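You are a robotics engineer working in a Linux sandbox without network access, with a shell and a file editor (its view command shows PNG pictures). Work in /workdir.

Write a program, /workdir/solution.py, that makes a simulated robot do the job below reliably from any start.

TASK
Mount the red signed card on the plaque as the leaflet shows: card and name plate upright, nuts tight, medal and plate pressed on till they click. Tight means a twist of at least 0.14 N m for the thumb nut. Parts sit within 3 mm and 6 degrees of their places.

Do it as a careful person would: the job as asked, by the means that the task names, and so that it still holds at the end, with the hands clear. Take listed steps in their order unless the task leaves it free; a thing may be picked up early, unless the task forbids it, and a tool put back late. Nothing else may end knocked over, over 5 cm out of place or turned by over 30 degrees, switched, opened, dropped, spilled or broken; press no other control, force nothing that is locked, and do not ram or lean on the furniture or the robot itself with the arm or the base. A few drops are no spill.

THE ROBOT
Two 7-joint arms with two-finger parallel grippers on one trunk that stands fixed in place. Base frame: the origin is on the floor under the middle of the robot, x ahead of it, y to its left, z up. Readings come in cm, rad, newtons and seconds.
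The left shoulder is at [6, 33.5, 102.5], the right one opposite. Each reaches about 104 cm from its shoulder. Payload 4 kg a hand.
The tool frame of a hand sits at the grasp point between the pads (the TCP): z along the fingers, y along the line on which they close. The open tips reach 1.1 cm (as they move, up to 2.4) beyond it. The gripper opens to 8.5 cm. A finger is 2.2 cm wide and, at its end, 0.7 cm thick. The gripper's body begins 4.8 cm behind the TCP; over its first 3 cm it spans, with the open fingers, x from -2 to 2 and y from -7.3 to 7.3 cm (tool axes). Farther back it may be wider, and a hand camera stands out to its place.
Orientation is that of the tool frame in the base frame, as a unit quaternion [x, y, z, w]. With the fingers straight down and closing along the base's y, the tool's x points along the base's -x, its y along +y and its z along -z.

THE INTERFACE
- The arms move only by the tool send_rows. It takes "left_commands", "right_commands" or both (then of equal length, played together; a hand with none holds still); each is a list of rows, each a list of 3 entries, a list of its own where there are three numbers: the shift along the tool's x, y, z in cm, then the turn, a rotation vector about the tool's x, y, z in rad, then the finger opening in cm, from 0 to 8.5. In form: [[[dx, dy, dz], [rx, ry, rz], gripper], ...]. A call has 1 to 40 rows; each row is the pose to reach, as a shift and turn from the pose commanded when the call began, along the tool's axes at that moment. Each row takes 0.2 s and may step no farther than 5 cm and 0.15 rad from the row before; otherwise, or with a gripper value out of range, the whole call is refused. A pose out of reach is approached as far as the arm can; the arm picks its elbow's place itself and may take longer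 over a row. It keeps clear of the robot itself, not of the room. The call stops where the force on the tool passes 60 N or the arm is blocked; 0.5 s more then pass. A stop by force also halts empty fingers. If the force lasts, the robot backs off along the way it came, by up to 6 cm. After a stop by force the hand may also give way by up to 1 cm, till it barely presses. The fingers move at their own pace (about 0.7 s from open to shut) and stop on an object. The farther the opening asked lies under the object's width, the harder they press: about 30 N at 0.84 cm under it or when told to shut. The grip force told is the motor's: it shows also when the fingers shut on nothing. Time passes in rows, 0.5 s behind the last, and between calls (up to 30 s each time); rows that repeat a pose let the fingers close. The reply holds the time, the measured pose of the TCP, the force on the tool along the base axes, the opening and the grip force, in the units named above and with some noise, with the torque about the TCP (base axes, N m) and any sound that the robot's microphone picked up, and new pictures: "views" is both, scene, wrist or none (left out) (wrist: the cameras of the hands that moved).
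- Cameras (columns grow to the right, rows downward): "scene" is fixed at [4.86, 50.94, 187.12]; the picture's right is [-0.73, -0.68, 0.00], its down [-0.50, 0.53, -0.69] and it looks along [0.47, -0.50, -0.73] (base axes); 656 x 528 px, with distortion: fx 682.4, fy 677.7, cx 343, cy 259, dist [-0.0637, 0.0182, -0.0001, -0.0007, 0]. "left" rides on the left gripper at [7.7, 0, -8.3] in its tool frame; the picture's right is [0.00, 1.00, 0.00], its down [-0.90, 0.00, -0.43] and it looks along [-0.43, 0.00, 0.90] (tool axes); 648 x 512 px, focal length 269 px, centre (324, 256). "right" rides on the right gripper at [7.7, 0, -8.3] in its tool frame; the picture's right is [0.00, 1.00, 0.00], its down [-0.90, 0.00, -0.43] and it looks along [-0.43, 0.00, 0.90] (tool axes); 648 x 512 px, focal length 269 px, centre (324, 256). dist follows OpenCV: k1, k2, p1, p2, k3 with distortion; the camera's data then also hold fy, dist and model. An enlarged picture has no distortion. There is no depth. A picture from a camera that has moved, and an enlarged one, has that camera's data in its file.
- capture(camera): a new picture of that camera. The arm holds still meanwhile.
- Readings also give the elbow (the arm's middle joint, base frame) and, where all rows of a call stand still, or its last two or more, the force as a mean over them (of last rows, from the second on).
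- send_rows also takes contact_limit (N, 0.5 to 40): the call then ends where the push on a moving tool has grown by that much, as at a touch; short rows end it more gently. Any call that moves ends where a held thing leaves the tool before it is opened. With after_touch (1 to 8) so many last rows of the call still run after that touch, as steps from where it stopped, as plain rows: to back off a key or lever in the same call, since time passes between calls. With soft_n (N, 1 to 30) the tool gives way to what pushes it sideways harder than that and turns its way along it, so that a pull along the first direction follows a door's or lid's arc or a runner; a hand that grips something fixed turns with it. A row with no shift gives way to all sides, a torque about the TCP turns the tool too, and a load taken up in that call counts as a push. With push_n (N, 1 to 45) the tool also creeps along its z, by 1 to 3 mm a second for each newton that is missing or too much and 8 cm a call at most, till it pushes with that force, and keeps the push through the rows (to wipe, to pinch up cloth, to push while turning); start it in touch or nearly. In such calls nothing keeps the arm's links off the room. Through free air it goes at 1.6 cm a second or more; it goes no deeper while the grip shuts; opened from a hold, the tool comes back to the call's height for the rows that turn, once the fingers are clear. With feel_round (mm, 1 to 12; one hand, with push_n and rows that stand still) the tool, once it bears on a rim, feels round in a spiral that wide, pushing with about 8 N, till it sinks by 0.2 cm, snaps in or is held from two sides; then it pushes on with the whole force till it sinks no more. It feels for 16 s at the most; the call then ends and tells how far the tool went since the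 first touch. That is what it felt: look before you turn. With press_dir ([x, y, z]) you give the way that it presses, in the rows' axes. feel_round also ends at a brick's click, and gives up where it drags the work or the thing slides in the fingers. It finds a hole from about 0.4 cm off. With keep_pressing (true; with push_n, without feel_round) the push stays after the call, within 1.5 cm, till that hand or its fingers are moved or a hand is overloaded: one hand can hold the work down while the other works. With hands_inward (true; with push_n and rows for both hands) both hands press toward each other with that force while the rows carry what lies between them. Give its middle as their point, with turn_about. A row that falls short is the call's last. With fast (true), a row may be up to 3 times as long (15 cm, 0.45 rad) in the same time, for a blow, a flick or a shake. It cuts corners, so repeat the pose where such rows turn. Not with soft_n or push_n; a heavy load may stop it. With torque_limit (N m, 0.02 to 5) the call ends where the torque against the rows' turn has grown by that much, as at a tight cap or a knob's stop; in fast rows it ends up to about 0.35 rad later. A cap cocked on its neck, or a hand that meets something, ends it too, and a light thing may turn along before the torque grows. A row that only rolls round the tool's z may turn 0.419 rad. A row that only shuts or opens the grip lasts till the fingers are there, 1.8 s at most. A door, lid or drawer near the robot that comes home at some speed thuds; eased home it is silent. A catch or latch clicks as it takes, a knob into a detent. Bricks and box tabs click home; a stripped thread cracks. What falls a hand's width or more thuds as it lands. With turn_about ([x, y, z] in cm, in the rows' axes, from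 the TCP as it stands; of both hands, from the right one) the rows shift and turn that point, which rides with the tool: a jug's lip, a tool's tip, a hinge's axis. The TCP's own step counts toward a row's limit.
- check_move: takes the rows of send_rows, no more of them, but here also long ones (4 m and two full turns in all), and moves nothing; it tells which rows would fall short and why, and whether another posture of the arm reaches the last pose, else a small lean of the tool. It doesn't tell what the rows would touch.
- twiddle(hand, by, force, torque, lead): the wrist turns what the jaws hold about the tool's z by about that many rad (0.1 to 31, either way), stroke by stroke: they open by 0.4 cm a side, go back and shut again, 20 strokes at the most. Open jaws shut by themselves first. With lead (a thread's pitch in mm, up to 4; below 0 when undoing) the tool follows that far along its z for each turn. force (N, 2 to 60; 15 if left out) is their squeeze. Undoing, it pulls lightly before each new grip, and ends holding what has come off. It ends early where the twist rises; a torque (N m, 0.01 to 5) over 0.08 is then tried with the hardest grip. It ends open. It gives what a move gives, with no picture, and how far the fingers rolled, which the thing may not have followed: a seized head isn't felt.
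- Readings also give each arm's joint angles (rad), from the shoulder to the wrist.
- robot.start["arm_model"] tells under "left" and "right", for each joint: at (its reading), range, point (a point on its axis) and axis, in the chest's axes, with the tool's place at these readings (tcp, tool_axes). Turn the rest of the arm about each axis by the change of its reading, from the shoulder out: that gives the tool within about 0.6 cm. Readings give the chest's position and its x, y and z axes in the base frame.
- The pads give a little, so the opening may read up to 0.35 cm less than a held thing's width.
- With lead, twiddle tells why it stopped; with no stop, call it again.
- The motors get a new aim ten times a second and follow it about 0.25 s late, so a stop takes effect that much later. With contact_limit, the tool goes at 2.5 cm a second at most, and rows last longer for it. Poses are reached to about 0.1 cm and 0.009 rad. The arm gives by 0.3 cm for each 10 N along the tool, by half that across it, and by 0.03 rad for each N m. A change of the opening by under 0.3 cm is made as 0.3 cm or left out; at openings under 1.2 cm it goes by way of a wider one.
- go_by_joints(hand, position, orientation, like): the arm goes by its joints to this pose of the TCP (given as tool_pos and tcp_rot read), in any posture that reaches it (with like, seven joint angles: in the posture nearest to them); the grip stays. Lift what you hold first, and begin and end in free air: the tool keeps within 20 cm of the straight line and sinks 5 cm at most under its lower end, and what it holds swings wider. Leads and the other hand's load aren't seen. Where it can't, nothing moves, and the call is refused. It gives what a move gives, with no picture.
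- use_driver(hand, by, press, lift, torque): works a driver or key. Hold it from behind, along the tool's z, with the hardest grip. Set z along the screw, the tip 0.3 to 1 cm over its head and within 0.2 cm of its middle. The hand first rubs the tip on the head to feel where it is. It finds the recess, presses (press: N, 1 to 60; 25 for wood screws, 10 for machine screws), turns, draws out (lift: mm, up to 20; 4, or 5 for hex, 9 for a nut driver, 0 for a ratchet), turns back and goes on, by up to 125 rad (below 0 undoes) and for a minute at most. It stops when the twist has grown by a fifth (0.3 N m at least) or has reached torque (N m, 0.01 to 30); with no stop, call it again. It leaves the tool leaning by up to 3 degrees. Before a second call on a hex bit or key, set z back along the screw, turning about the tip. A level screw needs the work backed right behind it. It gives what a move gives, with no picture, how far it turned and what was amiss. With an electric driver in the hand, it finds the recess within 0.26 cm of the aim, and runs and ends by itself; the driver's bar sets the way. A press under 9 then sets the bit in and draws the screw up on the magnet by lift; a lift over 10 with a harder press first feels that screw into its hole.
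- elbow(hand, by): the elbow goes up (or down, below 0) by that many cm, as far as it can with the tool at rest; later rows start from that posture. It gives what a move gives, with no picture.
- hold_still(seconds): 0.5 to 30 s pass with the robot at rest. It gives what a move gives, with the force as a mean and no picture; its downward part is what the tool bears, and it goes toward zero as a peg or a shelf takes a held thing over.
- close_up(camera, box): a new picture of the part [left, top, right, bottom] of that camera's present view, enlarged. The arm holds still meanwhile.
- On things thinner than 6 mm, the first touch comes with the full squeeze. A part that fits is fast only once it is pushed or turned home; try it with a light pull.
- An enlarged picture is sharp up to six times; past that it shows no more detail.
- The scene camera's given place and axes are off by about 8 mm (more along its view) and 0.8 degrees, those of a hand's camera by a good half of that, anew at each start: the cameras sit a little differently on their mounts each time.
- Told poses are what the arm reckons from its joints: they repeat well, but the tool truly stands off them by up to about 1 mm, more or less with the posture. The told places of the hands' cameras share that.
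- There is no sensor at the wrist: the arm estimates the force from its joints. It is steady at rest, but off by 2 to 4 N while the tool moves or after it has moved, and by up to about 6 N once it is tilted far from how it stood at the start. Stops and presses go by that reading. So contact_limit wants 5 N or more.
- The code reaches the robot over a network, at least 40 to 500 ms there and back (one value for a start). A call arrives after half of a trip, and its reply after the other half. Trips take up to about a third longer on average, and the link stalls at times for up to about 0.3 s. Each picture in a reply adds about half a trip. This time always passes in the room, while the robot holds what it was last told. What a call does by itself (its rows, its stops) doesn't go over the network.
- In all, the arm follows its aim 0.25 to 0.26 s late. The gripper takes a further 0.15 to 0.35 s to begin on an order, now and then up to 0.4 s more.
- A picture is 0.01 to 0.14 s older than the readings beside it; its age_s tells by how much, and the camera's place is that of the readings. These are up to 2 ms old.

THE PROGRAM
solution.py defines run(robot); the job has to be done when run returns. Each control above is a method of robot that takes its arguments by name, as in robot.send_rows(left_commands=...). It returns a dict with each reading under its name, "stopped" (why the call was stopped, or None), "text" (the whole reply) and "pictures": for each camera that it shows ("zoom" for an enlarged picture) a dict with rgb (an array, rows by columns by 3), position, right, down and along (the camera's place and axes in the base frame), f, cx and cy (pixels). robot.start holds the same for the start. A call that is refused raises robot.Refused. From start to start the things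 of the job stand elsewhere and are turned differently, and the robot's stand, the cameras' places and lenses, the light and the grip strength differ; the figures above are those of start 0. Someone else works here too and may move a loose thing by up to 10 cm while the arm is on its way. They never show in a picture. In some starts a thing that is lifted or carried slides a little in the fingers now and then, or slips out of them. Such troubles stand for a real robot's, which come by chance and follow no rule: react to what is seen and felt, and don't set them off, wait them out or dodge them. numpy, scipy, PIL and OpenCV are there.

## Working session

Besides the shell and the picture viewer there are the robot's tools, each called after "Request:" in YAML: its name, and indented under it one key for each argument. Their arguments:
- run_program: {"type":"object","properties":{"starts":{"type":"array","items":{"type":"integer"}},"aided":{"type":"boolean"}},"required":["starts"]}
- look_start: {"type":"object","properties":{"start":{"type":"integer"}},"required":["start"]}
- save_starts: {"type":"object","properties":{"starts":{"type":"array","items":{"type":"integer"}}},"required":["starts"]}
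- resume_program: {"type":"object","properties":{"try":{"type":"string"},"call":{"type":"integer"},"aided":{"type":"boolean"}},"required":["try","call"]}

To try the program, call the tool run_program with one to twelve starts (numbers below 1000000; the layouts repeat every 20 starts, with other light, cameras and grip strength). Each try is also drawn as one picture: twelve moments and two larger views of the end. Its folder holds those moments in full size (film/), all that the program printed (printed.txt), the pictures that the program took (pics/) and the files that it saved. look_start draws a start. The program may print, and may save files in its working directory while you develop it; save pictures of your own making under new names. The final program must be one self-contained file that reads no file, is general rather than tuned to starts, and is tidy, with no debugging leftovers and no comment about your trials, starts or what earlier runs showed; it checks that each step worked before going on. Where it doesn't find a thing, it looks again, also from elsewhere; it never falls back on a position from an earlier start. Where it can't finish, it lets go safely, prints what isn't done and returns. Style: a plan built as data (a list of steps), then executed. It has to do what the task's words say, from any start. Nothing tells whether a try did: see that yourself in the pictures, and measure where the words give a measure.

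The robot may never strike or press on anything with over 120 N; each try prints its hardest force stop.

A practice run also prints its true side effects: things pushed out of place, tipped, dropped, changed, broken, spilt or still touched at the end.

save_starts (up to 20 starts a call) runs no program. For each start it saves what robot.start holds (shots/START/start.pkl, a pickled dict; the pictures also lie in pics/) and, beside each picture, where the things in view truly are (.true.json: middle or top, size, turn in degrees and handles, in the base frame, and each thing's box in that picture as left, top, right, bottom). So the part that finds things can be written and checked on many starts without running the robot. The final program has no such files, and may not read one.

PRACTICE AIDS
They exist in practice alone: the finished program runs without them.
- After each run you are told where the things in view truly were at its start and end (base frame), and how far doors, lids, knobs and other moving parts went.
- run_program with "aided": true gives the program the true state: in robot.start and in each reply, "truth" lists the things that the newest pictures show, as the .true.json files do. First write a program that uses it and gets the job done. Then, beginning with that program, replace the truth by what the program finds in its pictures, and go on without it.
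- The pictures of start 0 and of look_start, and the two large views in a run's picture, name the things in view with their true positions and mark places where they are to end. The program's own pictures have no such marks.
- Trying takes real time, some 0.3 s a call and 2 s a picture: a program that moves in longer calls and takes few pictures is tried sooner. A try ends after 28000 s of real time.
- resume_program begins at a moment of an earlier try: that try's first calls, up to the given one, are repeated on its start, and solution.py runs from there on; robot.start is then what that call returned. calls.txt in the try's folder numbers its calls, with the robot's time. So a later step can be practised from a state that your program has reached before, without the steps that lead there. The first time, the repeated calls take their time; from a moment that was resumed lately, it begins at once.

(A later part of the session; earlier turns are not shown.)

```bash
cd /workdir; cat src/30_shapes.py src/35_kinds.py src/40_fit.py
```

```text
# ---------------------------------------------------------------------------------------------
# The shapes of the things on the table
# ---------------------------------------------------------------------------------------------

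LIGHT, DARK, ANY = 1, -1, 0


def oblong(width, height, x=0.0, y=0.0):
    return np.array([[-1, -1], [1, -1], [1, 1], [-1, 1]]) * [width / 2, height / 2] + [x, y]


def disc(radius, x=0.0, y=0.0, sides=24):
    """A regular polygon whose flats stand at the given radius."""
    angles = (np.arange(sides) + 0.5) * 2 * np.pi / sides
    return np.c_[np.cos(angles), np.sin(angles)] * radius / np.cos(np.pi / sides) + [x, y]


def at_height(outline, height):
    return np.c_[outline, np.full(len(outline), height)]


class Shape:
    """A thing made of upright convex prisms, with marks drawn on its faces.

    solids: (outline, bottom, top, tone against the background or None if its edges do not show)
    marks: (outline, height, tone of the inside against the outside)
    """

    def __init__(self, solids, marks=(), spacing=0.2):
        self.solids, self.marks, self.spacing = solids, marks, spacing
        self.faces, self.opaque, lines = [], [], []
        for outline, bottom, top, tone in solids:
            low, high = at_height(outline, bottom), at_height(outline, top)
            normals = np.vstack([unit(np.cross(np.roll(low, -1, 0) - low, UP)), UP, -UP])
            self.faces.append((normals, np.sum(normals * np.vstack([low, high[0], low[0]]), 1)))
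            if tone is not None:
                self.opaque.append(self.faces[-1])
                ends = np.vstack([np.roll(low, -1, 0), np.roll(high, -1, 0), high])
                lines += [(start, end, tone, False) for start, end in zip(np.vstack([low, high, low]), ends)]
        for outline, height, tone in marks:
            ring = at_height(outline, height)
            lines += [(start, end, tone, True) for start, end in zip(ring, np.roll(ring, -1, 0))]
        samples = []
        for start, end, tone, drawn in lines:
            count = max(1, round(np.linalg.norm(end - start) / spacing))
            samples += [(start + (end - start) * (index + 0.5) / count, unit(end - start), tone, drawn)
                        for index in range(count)]
        self.points, self.tangents, self.tones, self.drawn = map(np.array, zip(*samples))
        self.hull = np.vstack([at_height(outline, z) for outline, *heights, _ in solids for z in heights])
        self.radius = np.linalg.norm(self.hull[:, :2], axis=1).max()
        self.low, self.high = self.hull.min(0), self.hull.max(0)

    @lru_cache(maxsize=None)
    def box(self, margin=0.0, count=2):
        """A grid of points through the shape's bounding box, widened by a margin."""
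        return corners(*np.linspace(self.low - margin, self.high + margin, count).T)

    @lru_cache(maxsize=None)
    def filling(self):
        """Points close together all through the shape."""
        counts = np.ceil((self.high - self.low) / 0.4).astype(int) + 1
        points = corners(*map(np.linspace, self.low, self.high, counts))
        return points[self.distance(points) < 0.01]

    @staticmethod
    def meets(points, rays, solids):
        """How far along each ray from its point it first meets one of the solids."""
        first = np.full(len(points), np.inf)
        for normals, offsets in solids:
            slopes = rays @ normals.T
            crossings = (offsets - points @ normals.T) / np.where(abs(slopes) < 1e-9, 1e-9, slopes)
            enter = np.where(slopes <= -1e-9, crossings, -np.inf).max(1)
            leave = np.where(slopes > -1e-9, crossings, np.inf).min(1)
            first = np.where(enter < leave, np.minimum(first, enter), first)
        return first

    def depth(self, eye, points):
        """How far behind each point the sight line through it first meets the shape."""
        return self.meets(points, unit(points - eye), self.opaque or self.faces)

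    def distance(self, points):
        """About how far each point lies outside the shape."""
        return np.min([(points @ normals.T - offsets).max(1) for normals, offsets in self.faces], 0)

    def edges(self, eye):
        """Contours and marks seen from the eye: indices, directions across them, tone on that side."""
        across = unit(np.cross(self.tangents, self.points - eye))
        one, other = (self.depth(eye, self.points + side * across) for side in (0.002, -0.002))
        seen = abs(np.minimum(one, other)) < 0.12
        contour = np.maximum(one, other) > 0.3
        tones = self.tones * np.where(self.drawn | (one < other), 1, -1)
        chosen = np.flatnonzero(seen & (self.drawn | contour))
        return chosen, across[chosen], tones[chosen]


HOLES = [(x, y) for x in (-2.3, 2.3) for y in (-5.7, 5.7)]
FRAME_X, STUD_HEIGHT = -4.0, 2.5
STUDS = [(FRAME_X + x, y) for x, y in HOLES]
MEDAL_HOLE, PLATE_SLOT = (5.0, 3.6), (5.0, -3.6)
HALF_BALL = np.array([(-1.005 * u, 0.58 * (1 - u ** 2)) for u in np.linspace(-1, 1, 13)[:-1]])
FOOTBALL = np.vstack([HALF_BALL, -HALF_BALL])
STUD_SOLIDS = [(disc(0.3, *stud, sides=16), 0, STUD_HEIGHT - 0.06, ANY) for stud in STUDS]
PLAQUE_HOLES = [(oblong(1.1, 1.1, *MEDAL_HOLE), 0, DARK), (oblong(3.3, 0.9, *PLATE_SLOT), 0, DARK)]

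# From afar the plaque is simply darker than the table; close by, its gloss can make it lighter.
PLAQUE_AFAR = Shape([(oblong(18, 16), -2.2, 0, DARK), *STUD_SOLIDS], PLAQUE_HOLES, 0.25)
PLAQUE = Shape([(oblong(18, 16), -2.2, 0, ANY), *STUD_SOLIDS], [(oblong(18, 16), 0, ANY), *PLAQUE_HOLES], 0.25)
BED = Shape([(oblong(7, 13.2), -1.2, -0.4, ANY)]
            + [(oblong(7, 2.08, 0, y), -0.5, 0, ANY) for y in (-5.56, 5.56)]
            + [(oblong(0.25, 1.7, x, y), -0.5, 0, ANY) for x in (-3.375, 3.375) for y in (-3.75, 3.75)],
            [(disc(0.35, *hole, sides=16), 0, ANY) for hole in HOLES]
            + [(np.array([(-3.2, y), (3.2, y)]), 0, ANY) for y in (-4.52, 4.52)])
CARD = Shape([(oblong(6.35, 8.89), -0.3, 0, None)],
             [(oblong(6.35, 8.89), 0, LIGHT), (oblong(5.84, 5.58, 0, 1.395), 0, DARK)])
COVER = Shape([(oblong(0.16, 13.04, x), -0.52, -0.08, LIGHT) for x in (-3.37, 3.37)]
              + [(oblong(6.9, 0.16, 0, y), -0.52, -0.08, LIGHT) for y in (-6.44, 6.44)]
              + [(disc(0.51, *hole, sides=16), -0.52, -0.08, LIGHT) for hole in HOLES]
              + [(oblong(7, 13.2), -0.6, 0, None)],
              [(disc(0.35, *hole, sides=16), -0.08, DARK) for hole in HOLES])
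NUT = Shape([(disc(1.02, sides=12), -1.0, 0, ANY), (disc(0.65), -1.4, -0.9, ANY)],
            [(disc(0.33), 0, DARK), (disc(0.33)[::-1], -1.4, DARK), (disc(0.65), -1.4, ANY)], 0.1)
MEDAL = Shape([(disc(1.8, sides=36), -0.7, -0.13, ANY), (disc(1.68, sides=36), -0.8, 0, ANY),
               (oblong(1.0, 1.0), -1.35, -0.7, ANY), (oblong(0.72, 0.72), -1.5, -0.7, ANY)],
              [(disc(1.27, sides=64), 0, LIGHT), (disc(1.2, sides=64), 0, DARK), (FOOTBALL, 0, ANY),
               (disc(1.68, sides=36), -0.8, ANY), (oblong(0.72, 0.72), -1.5, ANY)], 0.15)
PLATE = Shape([(oblong(5.4, 2.6), -0.78, -0.08, ANY), (oblong(5.24, 2.44), -0.8, 0, ANY),
               (oblong(3.2, 0.8), -1.5, -0.7, ANY)],
              [(oblong(4.2, 0.36, 0, 0.44), 0, DARK), (oblong(3.04, 0.34, 0, -0.51), 0, DARK),
               (oblong(5.32, 2.52), -0.04, ANY)], 0.1)
LONG_LINE_ENDS = [corners(np.linspace(side * 1.65, side * 2.1, 12), np.linspace(0.33, 0.6, 6), (0,))
                  for side in (-1, 1)]
FRAME_RAILS, CARD_RAILS = [(x, 2.4) for x in (-5.2, 5.2)], [(x, 4.0) for x in (-5.2, 5.2)]
RAIL_HEIGHT = 1.2
FRAME_REST = Shape([(oblong(20, 19), -0.8, 0, ANY)]
                   + [(oblong(4.8, 1.2, x, y + gap), 0, RAIL_HEIGHT, None) for x, y in FRAME_RAILS for gap in (-3, 3)],
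                   spacing=0.4)
CARD_REST = Shape([(oblong(20, 19), -0.8, 0, ANY), (oblong(1.9, 1.9, -5.0, -5.6), 0, 1.1, None),
                   (oblong(4.0, 1.8, 4.8, -5.6), 0, 1.1, None)]
                  + [(oblong(4.8, 1.2, x, y + gap), 0, RAIL_HEIGHT, None) for x, y in CARD_RAILS for gap in (-2.5, 2.5)],
                  spacing=0.4)
LEAFLET = Shape([(oblong(42, 29.7, 0, 14.85), -17, 0, None)], [(oblong(42, 29.7, 0, 14.85), 0, LIGHT)], 0.5)
LEAFLET_FOOT = Shape([(oblong(42, 3, 0, 1.5), -0.1, 0, None)], [(oblong(42, 3, 0, 1.5), 0, LIGHT)], 0.5)
LEAFLET_SLOPE = 1.10


@dataclass(frozen=True, eq=False)
class Grip:
    """A place at which the pads can hold a thing.

    frame: in the thing's frame, where the pads bear, with x along the closing line and z towards the hand
    waist, bite: how deep that lies, and how far past it the tips may go
    span: how far to either side it may lie instead
    pitches: by how many 24ths of a half turn the hand may lean either way about the closing line
    """
    frame: np.ndarray
    width: float
    waist: float
    bite: float
    span: float = 0.0
    pitches: int = 5
    cost: float = 0.0


@dataclass(frozen=True, eq=False)
class Kind:
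    """What is known of a kind of thing before it is seen.

    paint: (colour, outline, hole in that outline or None, weight) for telling it from other things
    height: how far above the table its top face usually lies
    sure, tint: the scores from which a fit of its shape and a match of its colours are believed
    alike: in how many turns about its z it looks and fits the same
    lies: turns by which it may lie otherwise than face up
    tumbles: turns (about x and y) in which its colours do not show
    tips: slopes at which it may be let go and still topples face up
    squeeze: how far under its width the fingers are sent
    """
    name: str
    shape: Shape
    paint: tuple = ()
    height: float = 0.0
    sure: float = 0.0
    tint: float = 0.27
    alike: int = 1
    lies: tuple = ()
    tumbles: tuple = ()
    tips: tuple = ()
    grips: tuple = ()
    squeeze: float = 0.85

    @property
    def is_broad(self):
        return self.shape.radius > 4.0


def across(angle, width, waist, bite, y=0.0, **more):
    """A grip from above, with the closing line at an angle to the thing's x."""
    return Grip(shift(0, y, -waist) @ turn(z=angle), width, waist, bite, **more)


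def by_the_faces(shape):
    """Grips on the faces of a flat thing at either long edge, for when it stands leaning."""
    return tuple(Grip(shift(side * (shape.high[0] - 0.6), 0, shape.low[2] / 2) @ turn(y=side * np.pi / 2),
                      -shape.low[2], 0.6, 0.5, span=0.45 * shape.high[1], pitches=3, cost=3.0) for side in (-1, 1))


def tipped(angles, ways):
    return tuple(turn(angle * np.cos(way), angle * np.sin(way))
                 for angle in angles for way in np.arange(ways) * 2 * np.pi / ways)


def card_paint(colour):
    return (colour, oblong(5.8, 3.6, 0, 2.3), None, 1), ("white", oblong(6, 2.6, 0, -3), None, 1)


def rest_paint(*load):
    return ("grey", oblong(19.5, 18.5), None, 1), ("grey", oblong(24, 23), oblong(21.5, 20.5), -1), *load


plaque = Kind("plaque", PLAQUE,
              (("walnut", oblong(18, 16), None, 1), ("walnut", oblong(22, 20), oblong(20, 18), -0.5)),
              height=2.2, sure=0.33)
leaflet = Kind("leaflet", LEAFLET, sure=0.3)
leaflet_foot = Kind("foot of the leaflet", LEAFLET_FOOT,
                    (("white", oblong(42, 1.2, 0, 0.7), None, 1), ("white", oblong(47, 3.5), oblong(43, 3.5, 0, 1.3), -1)))
frame_rest = Kind("rest of bed and cover", FRAME_REST, rest_paint(("black", oblong(6, 12, 5.2, 2.4), None, 1)),
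                  height=0.8, sure=0.3)
card_rest = Kind("rest of the cards", CARD_REST,
                 rest_paint(("white", oblong(16, 2.6, 0, 1), None, 1), ("blue", oblong(16, 4, 0, 6), None, 2)),
                 height=0.8, sure=0.3)
other_card = Kind("blue card", CARD, card_paint("blue"), height=2.3, sure=0.42)
bed = Kind("card bed", BED, (("black", oblong(7, 13.2), None, 1), ("black", oblong(11, 17), oblong(9, 15), -0.8)),
           height=3.2, sure=0.38, alike=2, lies=tipped([0.3], 4) + tipped([0.7], 4)[1::2],
           grips=(across(0, 7.0, 0.8, 0.3, span=5.4),
                  *(across(np.pi / 2, 2.08, 0.18, 0.17, y, span=0.9, pitches=0, cost=3.0) for y in (-5.56, 5.56))))
card = Kind("red card", CARD, card_paint("red"), height=2.3, sure=0.45, lies=tipped([0.3, 0.7], 4),
            grips=(across(0, 6.35, 0.15, 0.25, span=3.3), *by_the_faces(CARD)), squeeze=0.42)
cover = Kind("cover", COVER, (("line", oblong(7.0, 13.2), oblong(6.4, 12.6), 1),),
             height=2.6, sure=0.34, alike=2, lies=tipped([0.3], 4) + tipped([0.7], 4)[1::2],
             grips=(across(0, 7.0, 0.3, 0.22, span=5.4), *by_the_faces(COVER)))
nut = Kind("thumb nut", NUT, (("yellow", disc(0.95), disc(0.35), 1), ("yellow", disc(2.3), disc(1.5), -1)),
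           height=1.6, sure=0.48, alike=12, tips=(0.25,),
           lies=tuple(lie @ shift(z=0.5) for lie in (*tipped([0.8], 8), *tipped([np.pi / 2], 16), turn(x=np.pi))),
           grips=tuple(across(step * np.pi / 6, 2.06, 0.5, 0.5, pitches=24) for step in range(6)))
medal = Kind("medal", MEDAL,
             (("green", disc(1.5), disc(0.9), 1), ("red", FOOTBALL, None, 1), ("green", disc(2.8), disc(2.1), -1)),
             height=1.9, sure=0.45, tint=0.18, alike=2, lies=tipped([0.45], 6), tips=(1.1, 1.3),
             tumbles=tuple((angle * x, angle * y) for angle in np.linspace(1.2, np.pi, 6) for x, y in ((1, 0), (0.7, 0.7))),
             grips=tuple(across(step * np.pi / 12, 3.6, 0.45, 0.28, pitches=24) for step in range(12)))
plate = Kind("name plate", PLATE, (("yellow", oblong(5.2, 2.3), None, 1), ("yellow", oblong(8, 5.2), oblong(6.2, 3.4), -1)),
             height=1.9, sure=0.38, tips=(1.1, 1.3),
             lies=(*tipped([0.3, 0.65], 2), turn(y=0.45), turn(y=-0.45),
                   *(lie @ shift(z=0.5) for lie in (*tipped([np.pi / 2], 2), turn(x=np.pi)))),
             grips=(across(0, 5.4, 0.4, 0.33, pitches=24), across(np.pi / 2, 2.6, 0.4, 0.33, span=2.1)))


# ---------------------------------------------------------------------------------------------
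# Fitting a shape to the edges in pictures
# ---------------------------------------------------------------------------------------------

def find_edges(shape, pose, view, reach, hidden_by=()):
    """Search across each visible edge of the shape, up to `reach` cm to either side.

    Gives the edge points (in the shape's frame), the directions searched, how far along them an
    edge was found, and how clear it is (0 to 1).
    """
    chosen, across, tones = shape.edges(apply(inverse(pose), view.eye))
    points = apply(pose, shape.points[chosen])
    across, along = across @ pose[:3, :3].T, shape.tangents[chosen] @ pose[:3, :3].T
    seen = view.shows(view.project(points + reach * across)) & view.shows(view.project(points - reach * across))
    for other, other_pose in hidden_by:
        local = inverse(other_pose)
        seen &= other.depth(apply(local, view.eye), apply(local, points)) > -0.1
    chosen, points, across, along, tones = (array[seen] for array in (chosen, points, across, along, tones))
    if not len(chosen):
        return np.zeros((0, 3)), np.zeros((0, 3)), np.zeros(0), np.zeros(0)

    pixel = np.linalg.norm(points - view.eye, axis=1).mean() / view.focal
    step = max(0.6 * pixel, reach / 24)
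    offsets = np.arange(-int(reach / step) - 6, int(reach / step) + 7) * step
    profiles = 0
    for slide in (-0.3, 0.0, 0.3):
        spots = (points + slide * shape.spacing * along)[:, None] + offsets[:, None] * across[:, None]
        profiles += cv2.remap(view.smooth(), view.project(spots).astype(np.float32), None, cv2.INTER_LINEAR)
    slopes = gaussian_filter1d(profiles, 1.3, axis=1, order=1) / (profiles.mean((1, 2), keepdims=True) + 90)
    strength = np.linalg.norm(slopes, axis=2) * (slopes.sum(2) * tones[:, None] >= 0)
    before, here, after = strength[:, 3:-5], strength[:, 4:-4], strength[:, 5:-3]
    clarity = here / (here + 0.02) * (here >= before) * (here > after)
    best = np.arange(len(here)), np.argmax(clarity * np.exp(-0.4 * (offsets[4:-4] / reach) ** 2), axis=1)
    fraction = (after - before)[best] / np.maximum(2 * (2 * here - before - after)[best], 1e-9)
    return shape.points[chosen], across, offsets[4:-4][best[1]] + step * np.clip(fraction, -1, 1), clarity[best]


@dataclass
class Fit:
    """A fitted pose, and how well the pictures bear it out (0 to 1)."""
    pose: np.ndarray
    score: float


FREE = (1.0, 1.0, 1.0, 0.3, 0.3, 0.3)
LEVEL = (1.0, 1.0, 1.0, 0.0005, 0.0005, 0.3)
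SLIDING = (1.0, 1.0, 0.002, 0.0005, 0.0005, 0.3)
HELD_FIRMLY = (0.05, 0.03, 0.01, 0.01, 0.006, 0.01)
HELD_LOOSELY = (0.5, 0.03, 0.5, 0.01, 0.3, 0.01)
FIXED = (1e-4,) * 6
FINE = (0.15, 0.1, 0.06, 0.05, 0.05)
DISCORD = 0.025


def discords(pose, views):
    """The ways in which views can disagree about a thing's place that no other place would settle."""
    sights = [unit(pose[:3, 3] - view.eye) for view in views]
    ways = null_space(np.vstack([block_diag(*sights), np.tile(np.eye(3), len(views))]), 1e-6)
    return np.split(ways, len(views))


def fit(shape, pose, views, reaches, play=FREE, axes=None, hidden_by=()):
    """Move the pose onto the edges in the views, searching less and less far.

    `play` tells how freely it may shift along and turn about the given axes (the base frame's).
    The cameras stand a little off their told places, so the views need not agree exactly.
    """
    frame, ways = placed(np.eye(4) if axes is None else axes, pose[:3, 3]), discords(pose, views)
    stiffness = np.diag((0.05 / np.r_[play, np.full(ways[0].shape[1], DISCORD)]) ** 2)
    held, change, score = inverse(frame) @ pose, np.zeros(len(stiffness)), 0.0
    for reach in reaches:
        found = [find_edges(shape, shift(*way @ change[6:]) @ pose, view, reach, hidden_by)
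                 for view, way in zip(views, ways)]
        points, across, offsets, clarity = map(np.concatenate, zip(*found))
        if len(points) < 12:
            return Fit(pose, 0.0)
        across = across @ frame[:3, :3]
        levers = np.c_[across, np.cross((apply(pose, points) - pose[:3, 3]) @ frame[:3, :3], across),
                       np.vstack([edges[1] @ way for edges, way in zip(found, ways)])]
        step = np.zeros(len(change))
        for slack in (1.0, 0.6, 0.4, 0.3, 0.3):
            weights = clarity ** 2 / (1 + ((offsets - levers @ step) / (slack * reach)) ** 2) ** 2
            step = np.linalg.solve(levers.T * weights @ levers + stiffness,
                                   levers.T * weights @ offsets - stiffness @ change)
        change += step
        pose = frame @ nudge(change) @ held
        score = np.mean(clarity * np.exp(-((offsets - levers @ step) / (0.6 * reach)) ** 2))
    return Fit(pose, score)
```

```bash
cd /workdir; cat src/70_eyes.py; grep -n "insert\|accept\|SETBACK\|plan" runs/023_start156/log.txt | grep -i card | head -60
```

```text
# ---------------------------------------------------------------------------------------------
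# Looking
# ---------------------------------------------------------------------------------------------

# Places of a hand's camera for looking over the table, from its shoulder: ahead, inward, up.
STATIONS = (((32, 0, 38), (32, 22, 38)), ((40, -2, 36), (40, 15, 36), (25, 12, 36)))
# Poses for calibrating a camera: the wrist's roll, then the tool's shift (x, y) and turn (x, y).
CALIBRATION_POSES = ((-2.1, 0, 0, 0, 0), (0, 0, 0, 0, 0), (0, -3, 0, 0, 0.4),
                     (0, -3, -5, 0.3, 0.15), (0, -3, 5, -0.3, 0.15), (2.1, 0, 0, 0, 0))

CONVINCING = 0.21    # a fit's score times its colours' match, from which no other place need be looked at


class Eyes:
    """Finds things with the hands' cameras and keeps the bench's record of them true."""

    def __init__(self, bench, motion):
        self.bench, self.motion = bench, motion
        self.overview = []

    def look_over(self, stations):
        self.overview = []
        for arm in self.motion.arms:
            for ahead, inward, up in stations:
                eye = arm.shoulder + [ahead, -arm.side * inward, up]
                tool = pointing_down(eye, 0.0) @ turn(y=0.44)
                self.motion.go(arm, placed(tool, eye - tool[:3, :3] @ arm.mount[:3, 3]))
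                self.overview.append(arm.look(eye + corners((-15, 34), (-26, 26), (-46,))))
        dpic('overview', self.overview)  #DBG

    def overviews(self):
        """The overview at hand, if any, and then new ones from other places."""
        new = STATIONS[::-1] if self.overview else STATIONS
        if self.overview:
            yield self.overview
        for stations in new:
            self.look_over(stations)
            yield self.overview

    def is_free(self, point, view, sought):
        """Whether what shows at a point is neither a drawing on the leaflet nor another known thing."""
        for thing in self.bench.things:
            if thing.kind is leaflet:
                local = apply(inverse(thing.pose), [view.eye, point])
                if LEAFLET.depth(local[0], local[1:])[0] < 0:
                    return False
            elif thing is not sought and (thing.kind is sought.kind or thing.kind.shape.radius < 4):
                if off_line(view.eye, point, thing.middle) < thing.kind.shape.radius + 0.3:
                    return False
        return True

    def sightings(self, sought, count):
        """Where the overview shows something like the thing sought, the likeliest place first."""
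        kind, found, distinct = sought.kind, [], []
        for view in self.overview:
            middle = [view.eye[0] + 10, view.eye[1], self.bench.table + kind.height]
            found += [sighting for sighting in sweep(kind, view, middle, (26, 28), 3 * count)
                      if self.bench.is_around(sighting.pose[:3, 3])
                      and self.is_free(sighting.pose[:3, 3], view, sought)]
        for sighting in sorted(found, key=lambda sighting: -sighting.score):
            if sighting.score > 0.15 and all(np.linalg.norm((sighting.pose - other.pose)[:3, 3]) > 2.0
                                             for other in distinct):
                distinct.append(sighting)
        return distinct[:count]

    def find_table(self):
        """The plaque's rough pose, which gives the table's height."""
        for views in self.overviews():
            inner = sorted(views, key=lambda view: abs(view.eye[1]))[:2]
            guesses = sorted((sweep(plaque, view, view.eye + [10, 0, -drop], (26, 28))[0]
                              for view in inner for drop in range(32, 62, 3)), key=lambda sighting: -sighting.score)
            poses = [guess.pose @ turn(z=quarter * np.pi / 2) for guess in guesses[:8] for quarter in range(4)]
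            found = best_fits(PLAQUE_AFAR, poses, views, (1.5, 1.0, 0.8, 0.8), 1, LEVEL)[0]
            dbg('table', guesses[0].score, found.score, found.pose)  #DBG
            if guesses[0].score > 0.35 and found.score > 0.45:
                self.bench.table = found.pose[2, 3] - plaque.height
                self.bench.things = [Thing(plaque, found.pose)]
                return
        raise Setback("the plaque is not to be seen")

    def find_fixture(self, kind):
        """The leaflet or a rest: these are only to be kept clear of, so the overview will do."""
        self.bench.things = [thing for thing in self.bench.things if thing.kind is not kind]
        probe, lean = (leaflet_foot, turn(x=LEAFLET_SLOPE)) if kind is leaflet else (kind, np.eye(4))
        for views in self.overviews():
            fits = [(sighting.score, fit(kind.shape, sighting.pose @ lean, views, (1.2, 0.9, 0.6, 0.6), SLIDING))
                    for sighting in self.sightings(Thing(probe, np.eye(4)), 4)]
            dbg('fixture', kind.name, *[_f(c) + '/' + _f(f.score) + _f(f.pose) for c, f in fits[:3]])  #DBG
            fits = [(colour * found.score ** 2, found.pose) for colour, found in fits if found.score > kind.sure]
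            if fits:
                self.bench.things.append(Thing(kind, max(fits, key=lambda pair: pair[0])[1]))
                return
        raise Setback(f"the {kind.name} is not to be seen")

    def calibrate(self, arm):
        """Find how the camera truly sits on the hand, from views all round a flat thing with sharp edges."""
        for _ in self.overviews():
            targets = [(rank, np.linalg.norm(sighting.pose[:3, 3] - arm.shoulder), kind, sighting.pose[:3, 3])
                       for kind in (cover, card)
                       for rank, sighting in enumerate(self.sightings(Thing(kind, np.eye(4)), 2))]
            for _, distance, kind, point in sorted(targets, key=lambda target: target[:2]):
                if distance > 75:
                    continue
                above, views = arm.within_reach(pointing_down(point + 12 * UP, 0.0), 5.0), []
                for roll, x, y, about_x, about_y in CALIBRATION_POSES:
                    tool = arm.rolled_to(above, roll) @ shift(x, y) @ turn(about_x, about_y)
                    self.motion.go(arm, arm.within_reach(tool))
                    views.append(arm.look(point + at_height(disc(kind.shape.radius + 2.5), 0)))
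                correction, score = calibration(kind, views, point)
                dbg('calibrate', arm.name, kind.name, point, score, correction[:3, 3], np.degrees(rotvec(correction)))  #DBG
                if score > kind.sure and np.linalg.norm(correction[:3, 3]) < 2.5:
                    arm.mount = arm.mount @ correction
                    return
                dpic('calfail', views)  #DBG
        raise Setback(f"the {arm.name} camera could not be calibrated")

    def close_views(self, arm, kind, point):
        """Two enlarged views down on a point, one from either side."""
        radius, views = kind.shape.radius, []
        height = 16.0 + 0.65 * radius
        tools = [self.bench.vantage(arm, point, height, side * 0.28 * height) for side in (-1, 1)]
        for tool in sorted(tools, key=lambda tool: np.linalg.norm(tool[:3, 3] - arm.position)):
            self.motion.go(arm, tool)
            views.append(arm.look(point + at_height(disc(radius + 2.0), 0)))
        return views

    def inspect(self, thing, point, arm=None):
        """Look closely at a place: how convincing it is that the thing lies there or close by, and the thing so seen."""
        kind = thing.kind
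        taken = [other.middle for other in self.bench.all(kind)
                 if other is not thing and np.linalg.norm((other.middle - point)[:2]) < 8.0]
        for _ in range(2):
            looker = arm or self.motion.nearest(point)
            views = self.close_views(looker, kind, point)
            found, colour = measure(kind, views, point, taken)
            above = apply(found.pose, kind.shape.hull)[:, 2].min() - self.bench.table
            dbg('inspect', looker.name, kind.name, point, '->', found.pose, 'fit', found.score, 'colour', colour, 'above', above)  #DBG
            dpic('inspect ' + kind.name, views, (kind.name, found.pose))  #DBG
            if found.score < 0.6 * kind.sure or colour < kind.tint or not -3.0 < above < 6.0:
                return 0.0, None
            if np.linalg.norm((found.pose[:3, 3] - point)[:2]) < 2.0:
                break
            point = found.pose[:3, 3]
        if found.score < kind.sure or (kind.grips and not self.bench.bears(thing, found.pose)):
            return 0.0, None
        return found.score * colour, Thing(kind, found.pose, looker, views)

    def looks_everywhere(self, thing):
        """Close looks at each place on the table that may be the thing."""
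        for _ in self.overviews():
            for sighting in self.sightings(thing, 4):
                dbg('sighting', thing.kind.name, sighting.score, sighting.pose)  #DBG
                yield self.inspect(thing, sighting.pose[:3, 3])

    def looks_from_last_place(self, thing, arm):
        """Close looks where the thing was, then all over the table afresh, then all round where it was."""
        yield self.inspect(thing, thing.middle + 0.4 * UP, arm)
        self.overview = []
        yield from self.looks_everywhere(thing)
        for point in at_height(disc(4.5, *thing.middle[:2], sides=6), self.bench.table + thing.kind.height):
            yield self.inspect(thing, point)

    @staticmethod
    def believe(thing, looks):
        """Take down the first of some looks that is convincing, or else the best."""
        best, seen = 0.0, None
        for look in looks:
            best, seen = max((best, seen), look, key=lambda look: look[0])
            if best > CONVINCING:
                break
        if seen is None:
            raise Setback(f"the {thing.kind.name} is not to be seen")
        thing.pose, thing.seen_by, thing.views = seen.pose, seen.seen_by, seen.views
        return thing

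    def search(self, kind):
        """Find a thing of a kind that is not on the bench's record yet."""
        thing = Thing(kind, np.eye(4))
        self.bench.things.append(self.believe(thing, self.looks_everywhere(thing)))

    def locate(self, thing, arm=None):
        """Measure a thing afresh; search for it if it is no longer where it was."""
        self.believe(thing, self.looks_from_last_place(thing, arm))

    def locate_plaque(self, arm):
        """Measure the plaque with this arm's camera; what is mounted on it goes along."""
        board = self.bench.plaque
        for _ in range(3):
            views = self.close_views(arm, plaque, board.pose[:3, 3])
            found = fit(PLAQUE, board.pose, views, (0.3, 0.2, *FINE), LEVEL, hidden_by=self.bench.parts())
            dbg('plaque', arm.name, found.pose, found.score)  #DBG
            if board.views and found.score > plaque.sure:
                self.bench.move_plaque(found.pose)
                board.seen_by, board.views = arm, views
                return
            self.locate(board, arm)
            self.bench.move_plaque(board.pose)
        raise Setback("the plaque could not be measured")

    def confirm(self, arm, thing, play=FREE, hidden_by=()):
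        """One more look at a thing, from where the hand is: refine its pose, or tell that it has moved."""
        shape, view = thing.kind.shape, arm.look(thing.outline(0.6))
        found = fit(shape, thing.pose, thing.views + [view], FINE, play, hidden_by=hidden_by)
        score = fit(shape, found.pose, [view], (0.1, 0.08), FIXED, hidden_by=hidden_by).score
        dbg('confirm', thing.kind.name, (found.pose - thing.pose)[:3, 3], np.degrees(rotvec(inverse(thing.pose) @ found.pose)), 'joint', found.score, 'own', score)  #DBG
        dpic('confirm ' + thing.kind.name, thing.views + [view], (thing.kind.name, found.pose))  #DBG
        if score < 0.7 * thing.kind.sure:
            thing.seen_by = None
            raise arm.fail(f"the {thing.kind.name} is not where it was")
        return found.pose

    def check_hold(self, arm):
        """Measure how the thing sits between the fingers; tell whether it could be made out."""
        kind = arm.holding.kind
        view = arm.look(apply(arm.pose @ arm.held, kind.shape.box(0.7)))
        arm.expect_load()
        tool, pad = view.tool, shift(z=tip_reach(arm.opening) - 0.3)
        firm = fit(kind.shape, tool @ arm.held, [view], FINE, HELD_FIRMLY, tool)
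        slides = [tool @ pad @ shift(x, 0, z) @ turn(y=angle) @ inverse(pad) @ arm.held
                  for x, z, angle in product((-0.5, 0, 0.5), (0, 0.4), (-0.2, 0, 0.2))]
        loose = max((fit(kind.shape, pose, [view], (0.35, 0.25, *FINE), HELD_LOOSELY, tool) for pose in slides),
                    key=lambda found: found.score)
        found = firm if firm.score > 0.78 * loose.score else loose
        dbg('hold', kind.name, 'FIRM' if found is firm else 'SLID', *[_f(f.score) + _f((inverse(tool) @ f.pose - arm.held)[:3, 3]) + _f(np.degrees(rotvec(inverse(tool) @ f.pose @ inverse(arm.held)))[1]) for f in (firm, loose)])  #DBG
        dpic('hold ' + kind.name, [view], (kind.name, found.pose))  #DBG
        if found.score > 0.75 * kind.sure:
            arm.held = inverse(tool) @ found.pose
        return found.score > 0.75 * kind.sure


35: 276 #140 plan card bed left final w 7.00 held [0.00 0.00 0.53|-90.0° t180.0°] pick [51.61 19.78 96.52|0.0° t179.2°] place [51.63 7.78 96.81|-2.7° t179.6°]
41: 320 #160 insert card bed rise 0.34 off [-0.025 0.019] F [-2.000 0.000 6.400] N 24.50
44: 339 #170 accept card bed score 0.49 aside 0.06 rise 0.16 deg 0.86 [-0.027 -0.055 0.047]
46: 339 #170 plan red card right final w 6.35 held [0.00 0.00 1.41|90.0° t180.0°] pick [52.43 -30.49 96.74|-2.4° t179.7°] place [51.60 7.79 97.57|-2.7° t179.6°]
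48: 350 #177 plan red card right final w 6.35 held [0.00 0.00 1.41|90.0° t180.0°] pick [52.43 -30.49 96.74|-2.4° t179.7°] place [51.60 7.82 97.71|-2.7° t179.6°]
54: 380 #196 insert red card rise 0.15 off [-0.019 -0.020] F [-1.100 -0.200 3.800] N 17.80
56: 389 #204 accept red card score 0.67 aside 0.04 rise 0.42 deg 2.47 [0.007 0.042 0.225]
57: 389 #204 SETBACK the red card does not sit home
60: 410 #218 accept red card score 0.69 aside 0.04 rise 0.46 deg 2.52 [0.010 0.042 0.256]
61: 410 #218 SETBACK the red card does not sit home
64: 433 #232 accept red card score 0.66 aside 0.05 rise 0.42 deg 2.45 [0.010 0.053 0.219]
65: 433 #232 SETBACK the red card does not sit home
68: 455 #246 accept red card score 0.69 aside 0.03 rise 0.48 deg 2.59 [0.008 0.030 0.270]
69: 455 #246 SETBACK the red card does not sit home
72: 487 #260 accept red card score 0.69 aside 0.05 rise 0.46 deg 2.59 [0.011 0.045 0.252]
73: 487 #260 SETBACK the red card does not sit home
76: 510 #274 accept red card score 0.75 aside 0.01 rise 0.53 deg 2.84 [0.003 0.013 0.297]
77: 510 #274 SETBACK the red card does not sit home
79: 520 #281 plan red card left final w 6.35 held [0.00 0.00 1.41|90.0° t180.0°] pick [51.59 7.80 97.79|-2.8° t177.7°] place [51.59 7.81 97.72|-2.7° t179.7°]
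81: 528 #287 plan red card left final w 6.35 held [0.00 0.00 1.41|90.0° t180.0°] pick [51.59 7.80 97.79|-2.8° t177.7°] place [51.64 7.80 97.58|-2.7° t179.7°]
87: 548 #304 insert red card rise 0.18 off [-0.009 -0.025] F [-0.800 1.200 4.300] N 18.00
89: 557 #312 accept red card score 0.73 aside 0.03 rise 0.06 deg 0.14 [0.029 0.009 0.045]
```

```bash
cd /workdir; for k in "card bed" "red card" "cover"; do echo "== $k"; grep -h "accept $k" runs/02[0-3]_start*/log.txt | awk '{for(i=1;i<=NF;i++){if($i=="rise")r=$(i+1); if($i=="deg")d=$(i+1); if($i=="aside")a=$(i+1)}; printf "%s/%s ", r,d}'; echo; done; sed -n 56,80p runs/023_start156/log.txt | cut -c1-260
```

```text
== card bed
0.07/0.91 0.20/0.86 0.02/0.26 0.08/0.53 0.02/0.40 0.11/0.97 0.08/0.44 0.11/0.53 0.12/0.83 0.18/0.99 0.13/0.77 0.10/0.51 0.16/1.39 0.04/0.41 0.07/0.17 0.12/0.81 0.11/0.58 0.12/0.83 0.24/1.35 0.10/0.47 0.09/0.75 0.09/0.61 0.17/0.77 0.18/1.24 0.13/0.93 0.12/0.56 0.16/0.86 0.05/0.27 0.04/0.86 0.16/0.89 0.03/0.91 0.05/0.36 0.12/0.66 0.07/0.47 
== red card
0.11/0.42 0.08/0.49 0.09/0.38 0.05/0.02 0.15/1.06 0.13/0.63 0.11/0.28 0.08/0.45 0.14/0.41 0.13/0.12 0.17/0.53 0.09/0.16 0.11/0.17 0.13/0.37 0.10/0.98 0.08/1.63 0.09/0.46 0.14/0.83 0.48/2.37 0.43/2.66 0.14/1.10 0.12/0.27 0.10/0.87 0.13/0.45 0.07/0.28 0.11/1.24 0.07/0.84 0.14/0.26 0.42/2.47 0.46/2.52 0.42/2.45 0.48/2.59 0.46/2.59 0.53/2.84 0.06/0.14 0.12/0.26 0.19/0.69 0.13/0.63 0.10/0.38 0.44/2.17 0.12/0.29 0.06/1.39 0.12/0.44 
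== cover
-0.02/0.42 0.01/0.19 0.02/0.16 0.02/0.18 0.09/0.37 0.08/0.60 0.03/0.16 -0.01/0.22 0.06/0.45 0.10/0.55 0.11/0.65 0.07/0.69 0.06/0.77 0.01/0.27 0.10/0.68 0.03/0.35 0.03/0.36 -0.01/0.24 0.09/0.83 0.06/0.50 0.09/0.93 0.03/0.29 0.08/0.14 0.12/0.61 0.07/0.30 0.05/0.30 -0.01/0.21 0.01/0.20 0.05/0.60 0.02/0.46 0.01/0.73 0.04/0.35 0.01/0.22 0.06/0.58 
 389 #204 accept red card score 0.67 aside 0.04 rise 0.42 deg 2.47 [0.007 0.042 0.225]
 389 #204 SETBACK the red card does not sit home
 398 #211 inspect left red card [51.631 7.820 96.805] -> [51.66 7.79 96.42|-92.8° t2.0°] fit 0.84 colour 0.79 above 3.09
 410 #218 plaque right [51.41 3.83 95.20|-92.6° t0.3°] 0.62
 410 #218 accept red card score 0.69 aside 0.04 rise 0.46 deg 2.52 [0.010 0.042 0.256]
 410 #218 SETBACK the red card does not sit home
 420 #225 inspect left red card [51.627 7.826 96.806] -> [51.65 7.81 96.37|-92.7° t2.1°] fit 0.75 colour 0.79 above 3.03
 433 #232 plaque right [51.43 3.83 95.22|-92.6° t0.3°] 0.60
 433 #232 accept red card score 0.66 aside 0.05 rise 0.42 deg 2.45 [0.010 0.053 0.219]
 433 #232 SETBACK the red card does not sit home
 443 #239 inspect left red card [51.648 7.823 96.793] -> [51.64 7.80 96.37|-92.9° t2.3°] fit 0.75 colour 0.80 above 3.01
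 455 #246 plaque right [51.41 3.82 95.19|-92.7° t0.3°] 0.63
 455 #246 accept red card score 0.69 aside 0.03 rise 0.48 deg 2.59 [0.008 0.030 0.270]
 455 #246 SETBACK the red card does not sit home
 464 #253 inspect left red card [51.612 7.822 96.809] -> [51.65 7.78 96.35|-92.8° t2.1°] fit 0.63 colour 0.83 above 3.00
 487 #260 plaque right [51.43 3.82 95.22|-92.6° t0.3°] 0.61
 487 #260 accept red card score 0.69 aside 0.05 rise 0.46 deg 2.59 [0.011 0.045 0.252]
 487 #260 SETBACK the red card does not sit home
 497 #267 inspect left red card [51.642 7.819 96.819] -> [51.65 7.79 96.38|-92.8° t2.1°] fit 0.74 colour 0.79 above 3.04
 510 #274 plaque right [51.42 3.80 95.21|-92.7° t0.3°] 0.58
 510 #274 accept red card score 0.75 aside 0.01 rise 0.53 deg 2.84 [0.003 0.013 0.297]
 510 #274 SETBACK the red card does not sit home
 520 #281 inspect left red card [51.605 7.805 96.856] -> [51.64 7.79 96.38|-92.8° t2.3°] fit 0.73 colour 0.80 above 3.02
 520 #281 plan red card left final w 6.35 held [0.00 0.00 1.41|90.0° t180.0°] pick [51.59 7.80 97.79|-2.8° t177.7°] place [51.59 7.81 97.72|-2.7° t179.7°]
 528 #287 plaque left [51.47 3.79 95.07|-92.7° t0.3°] 0.64
```

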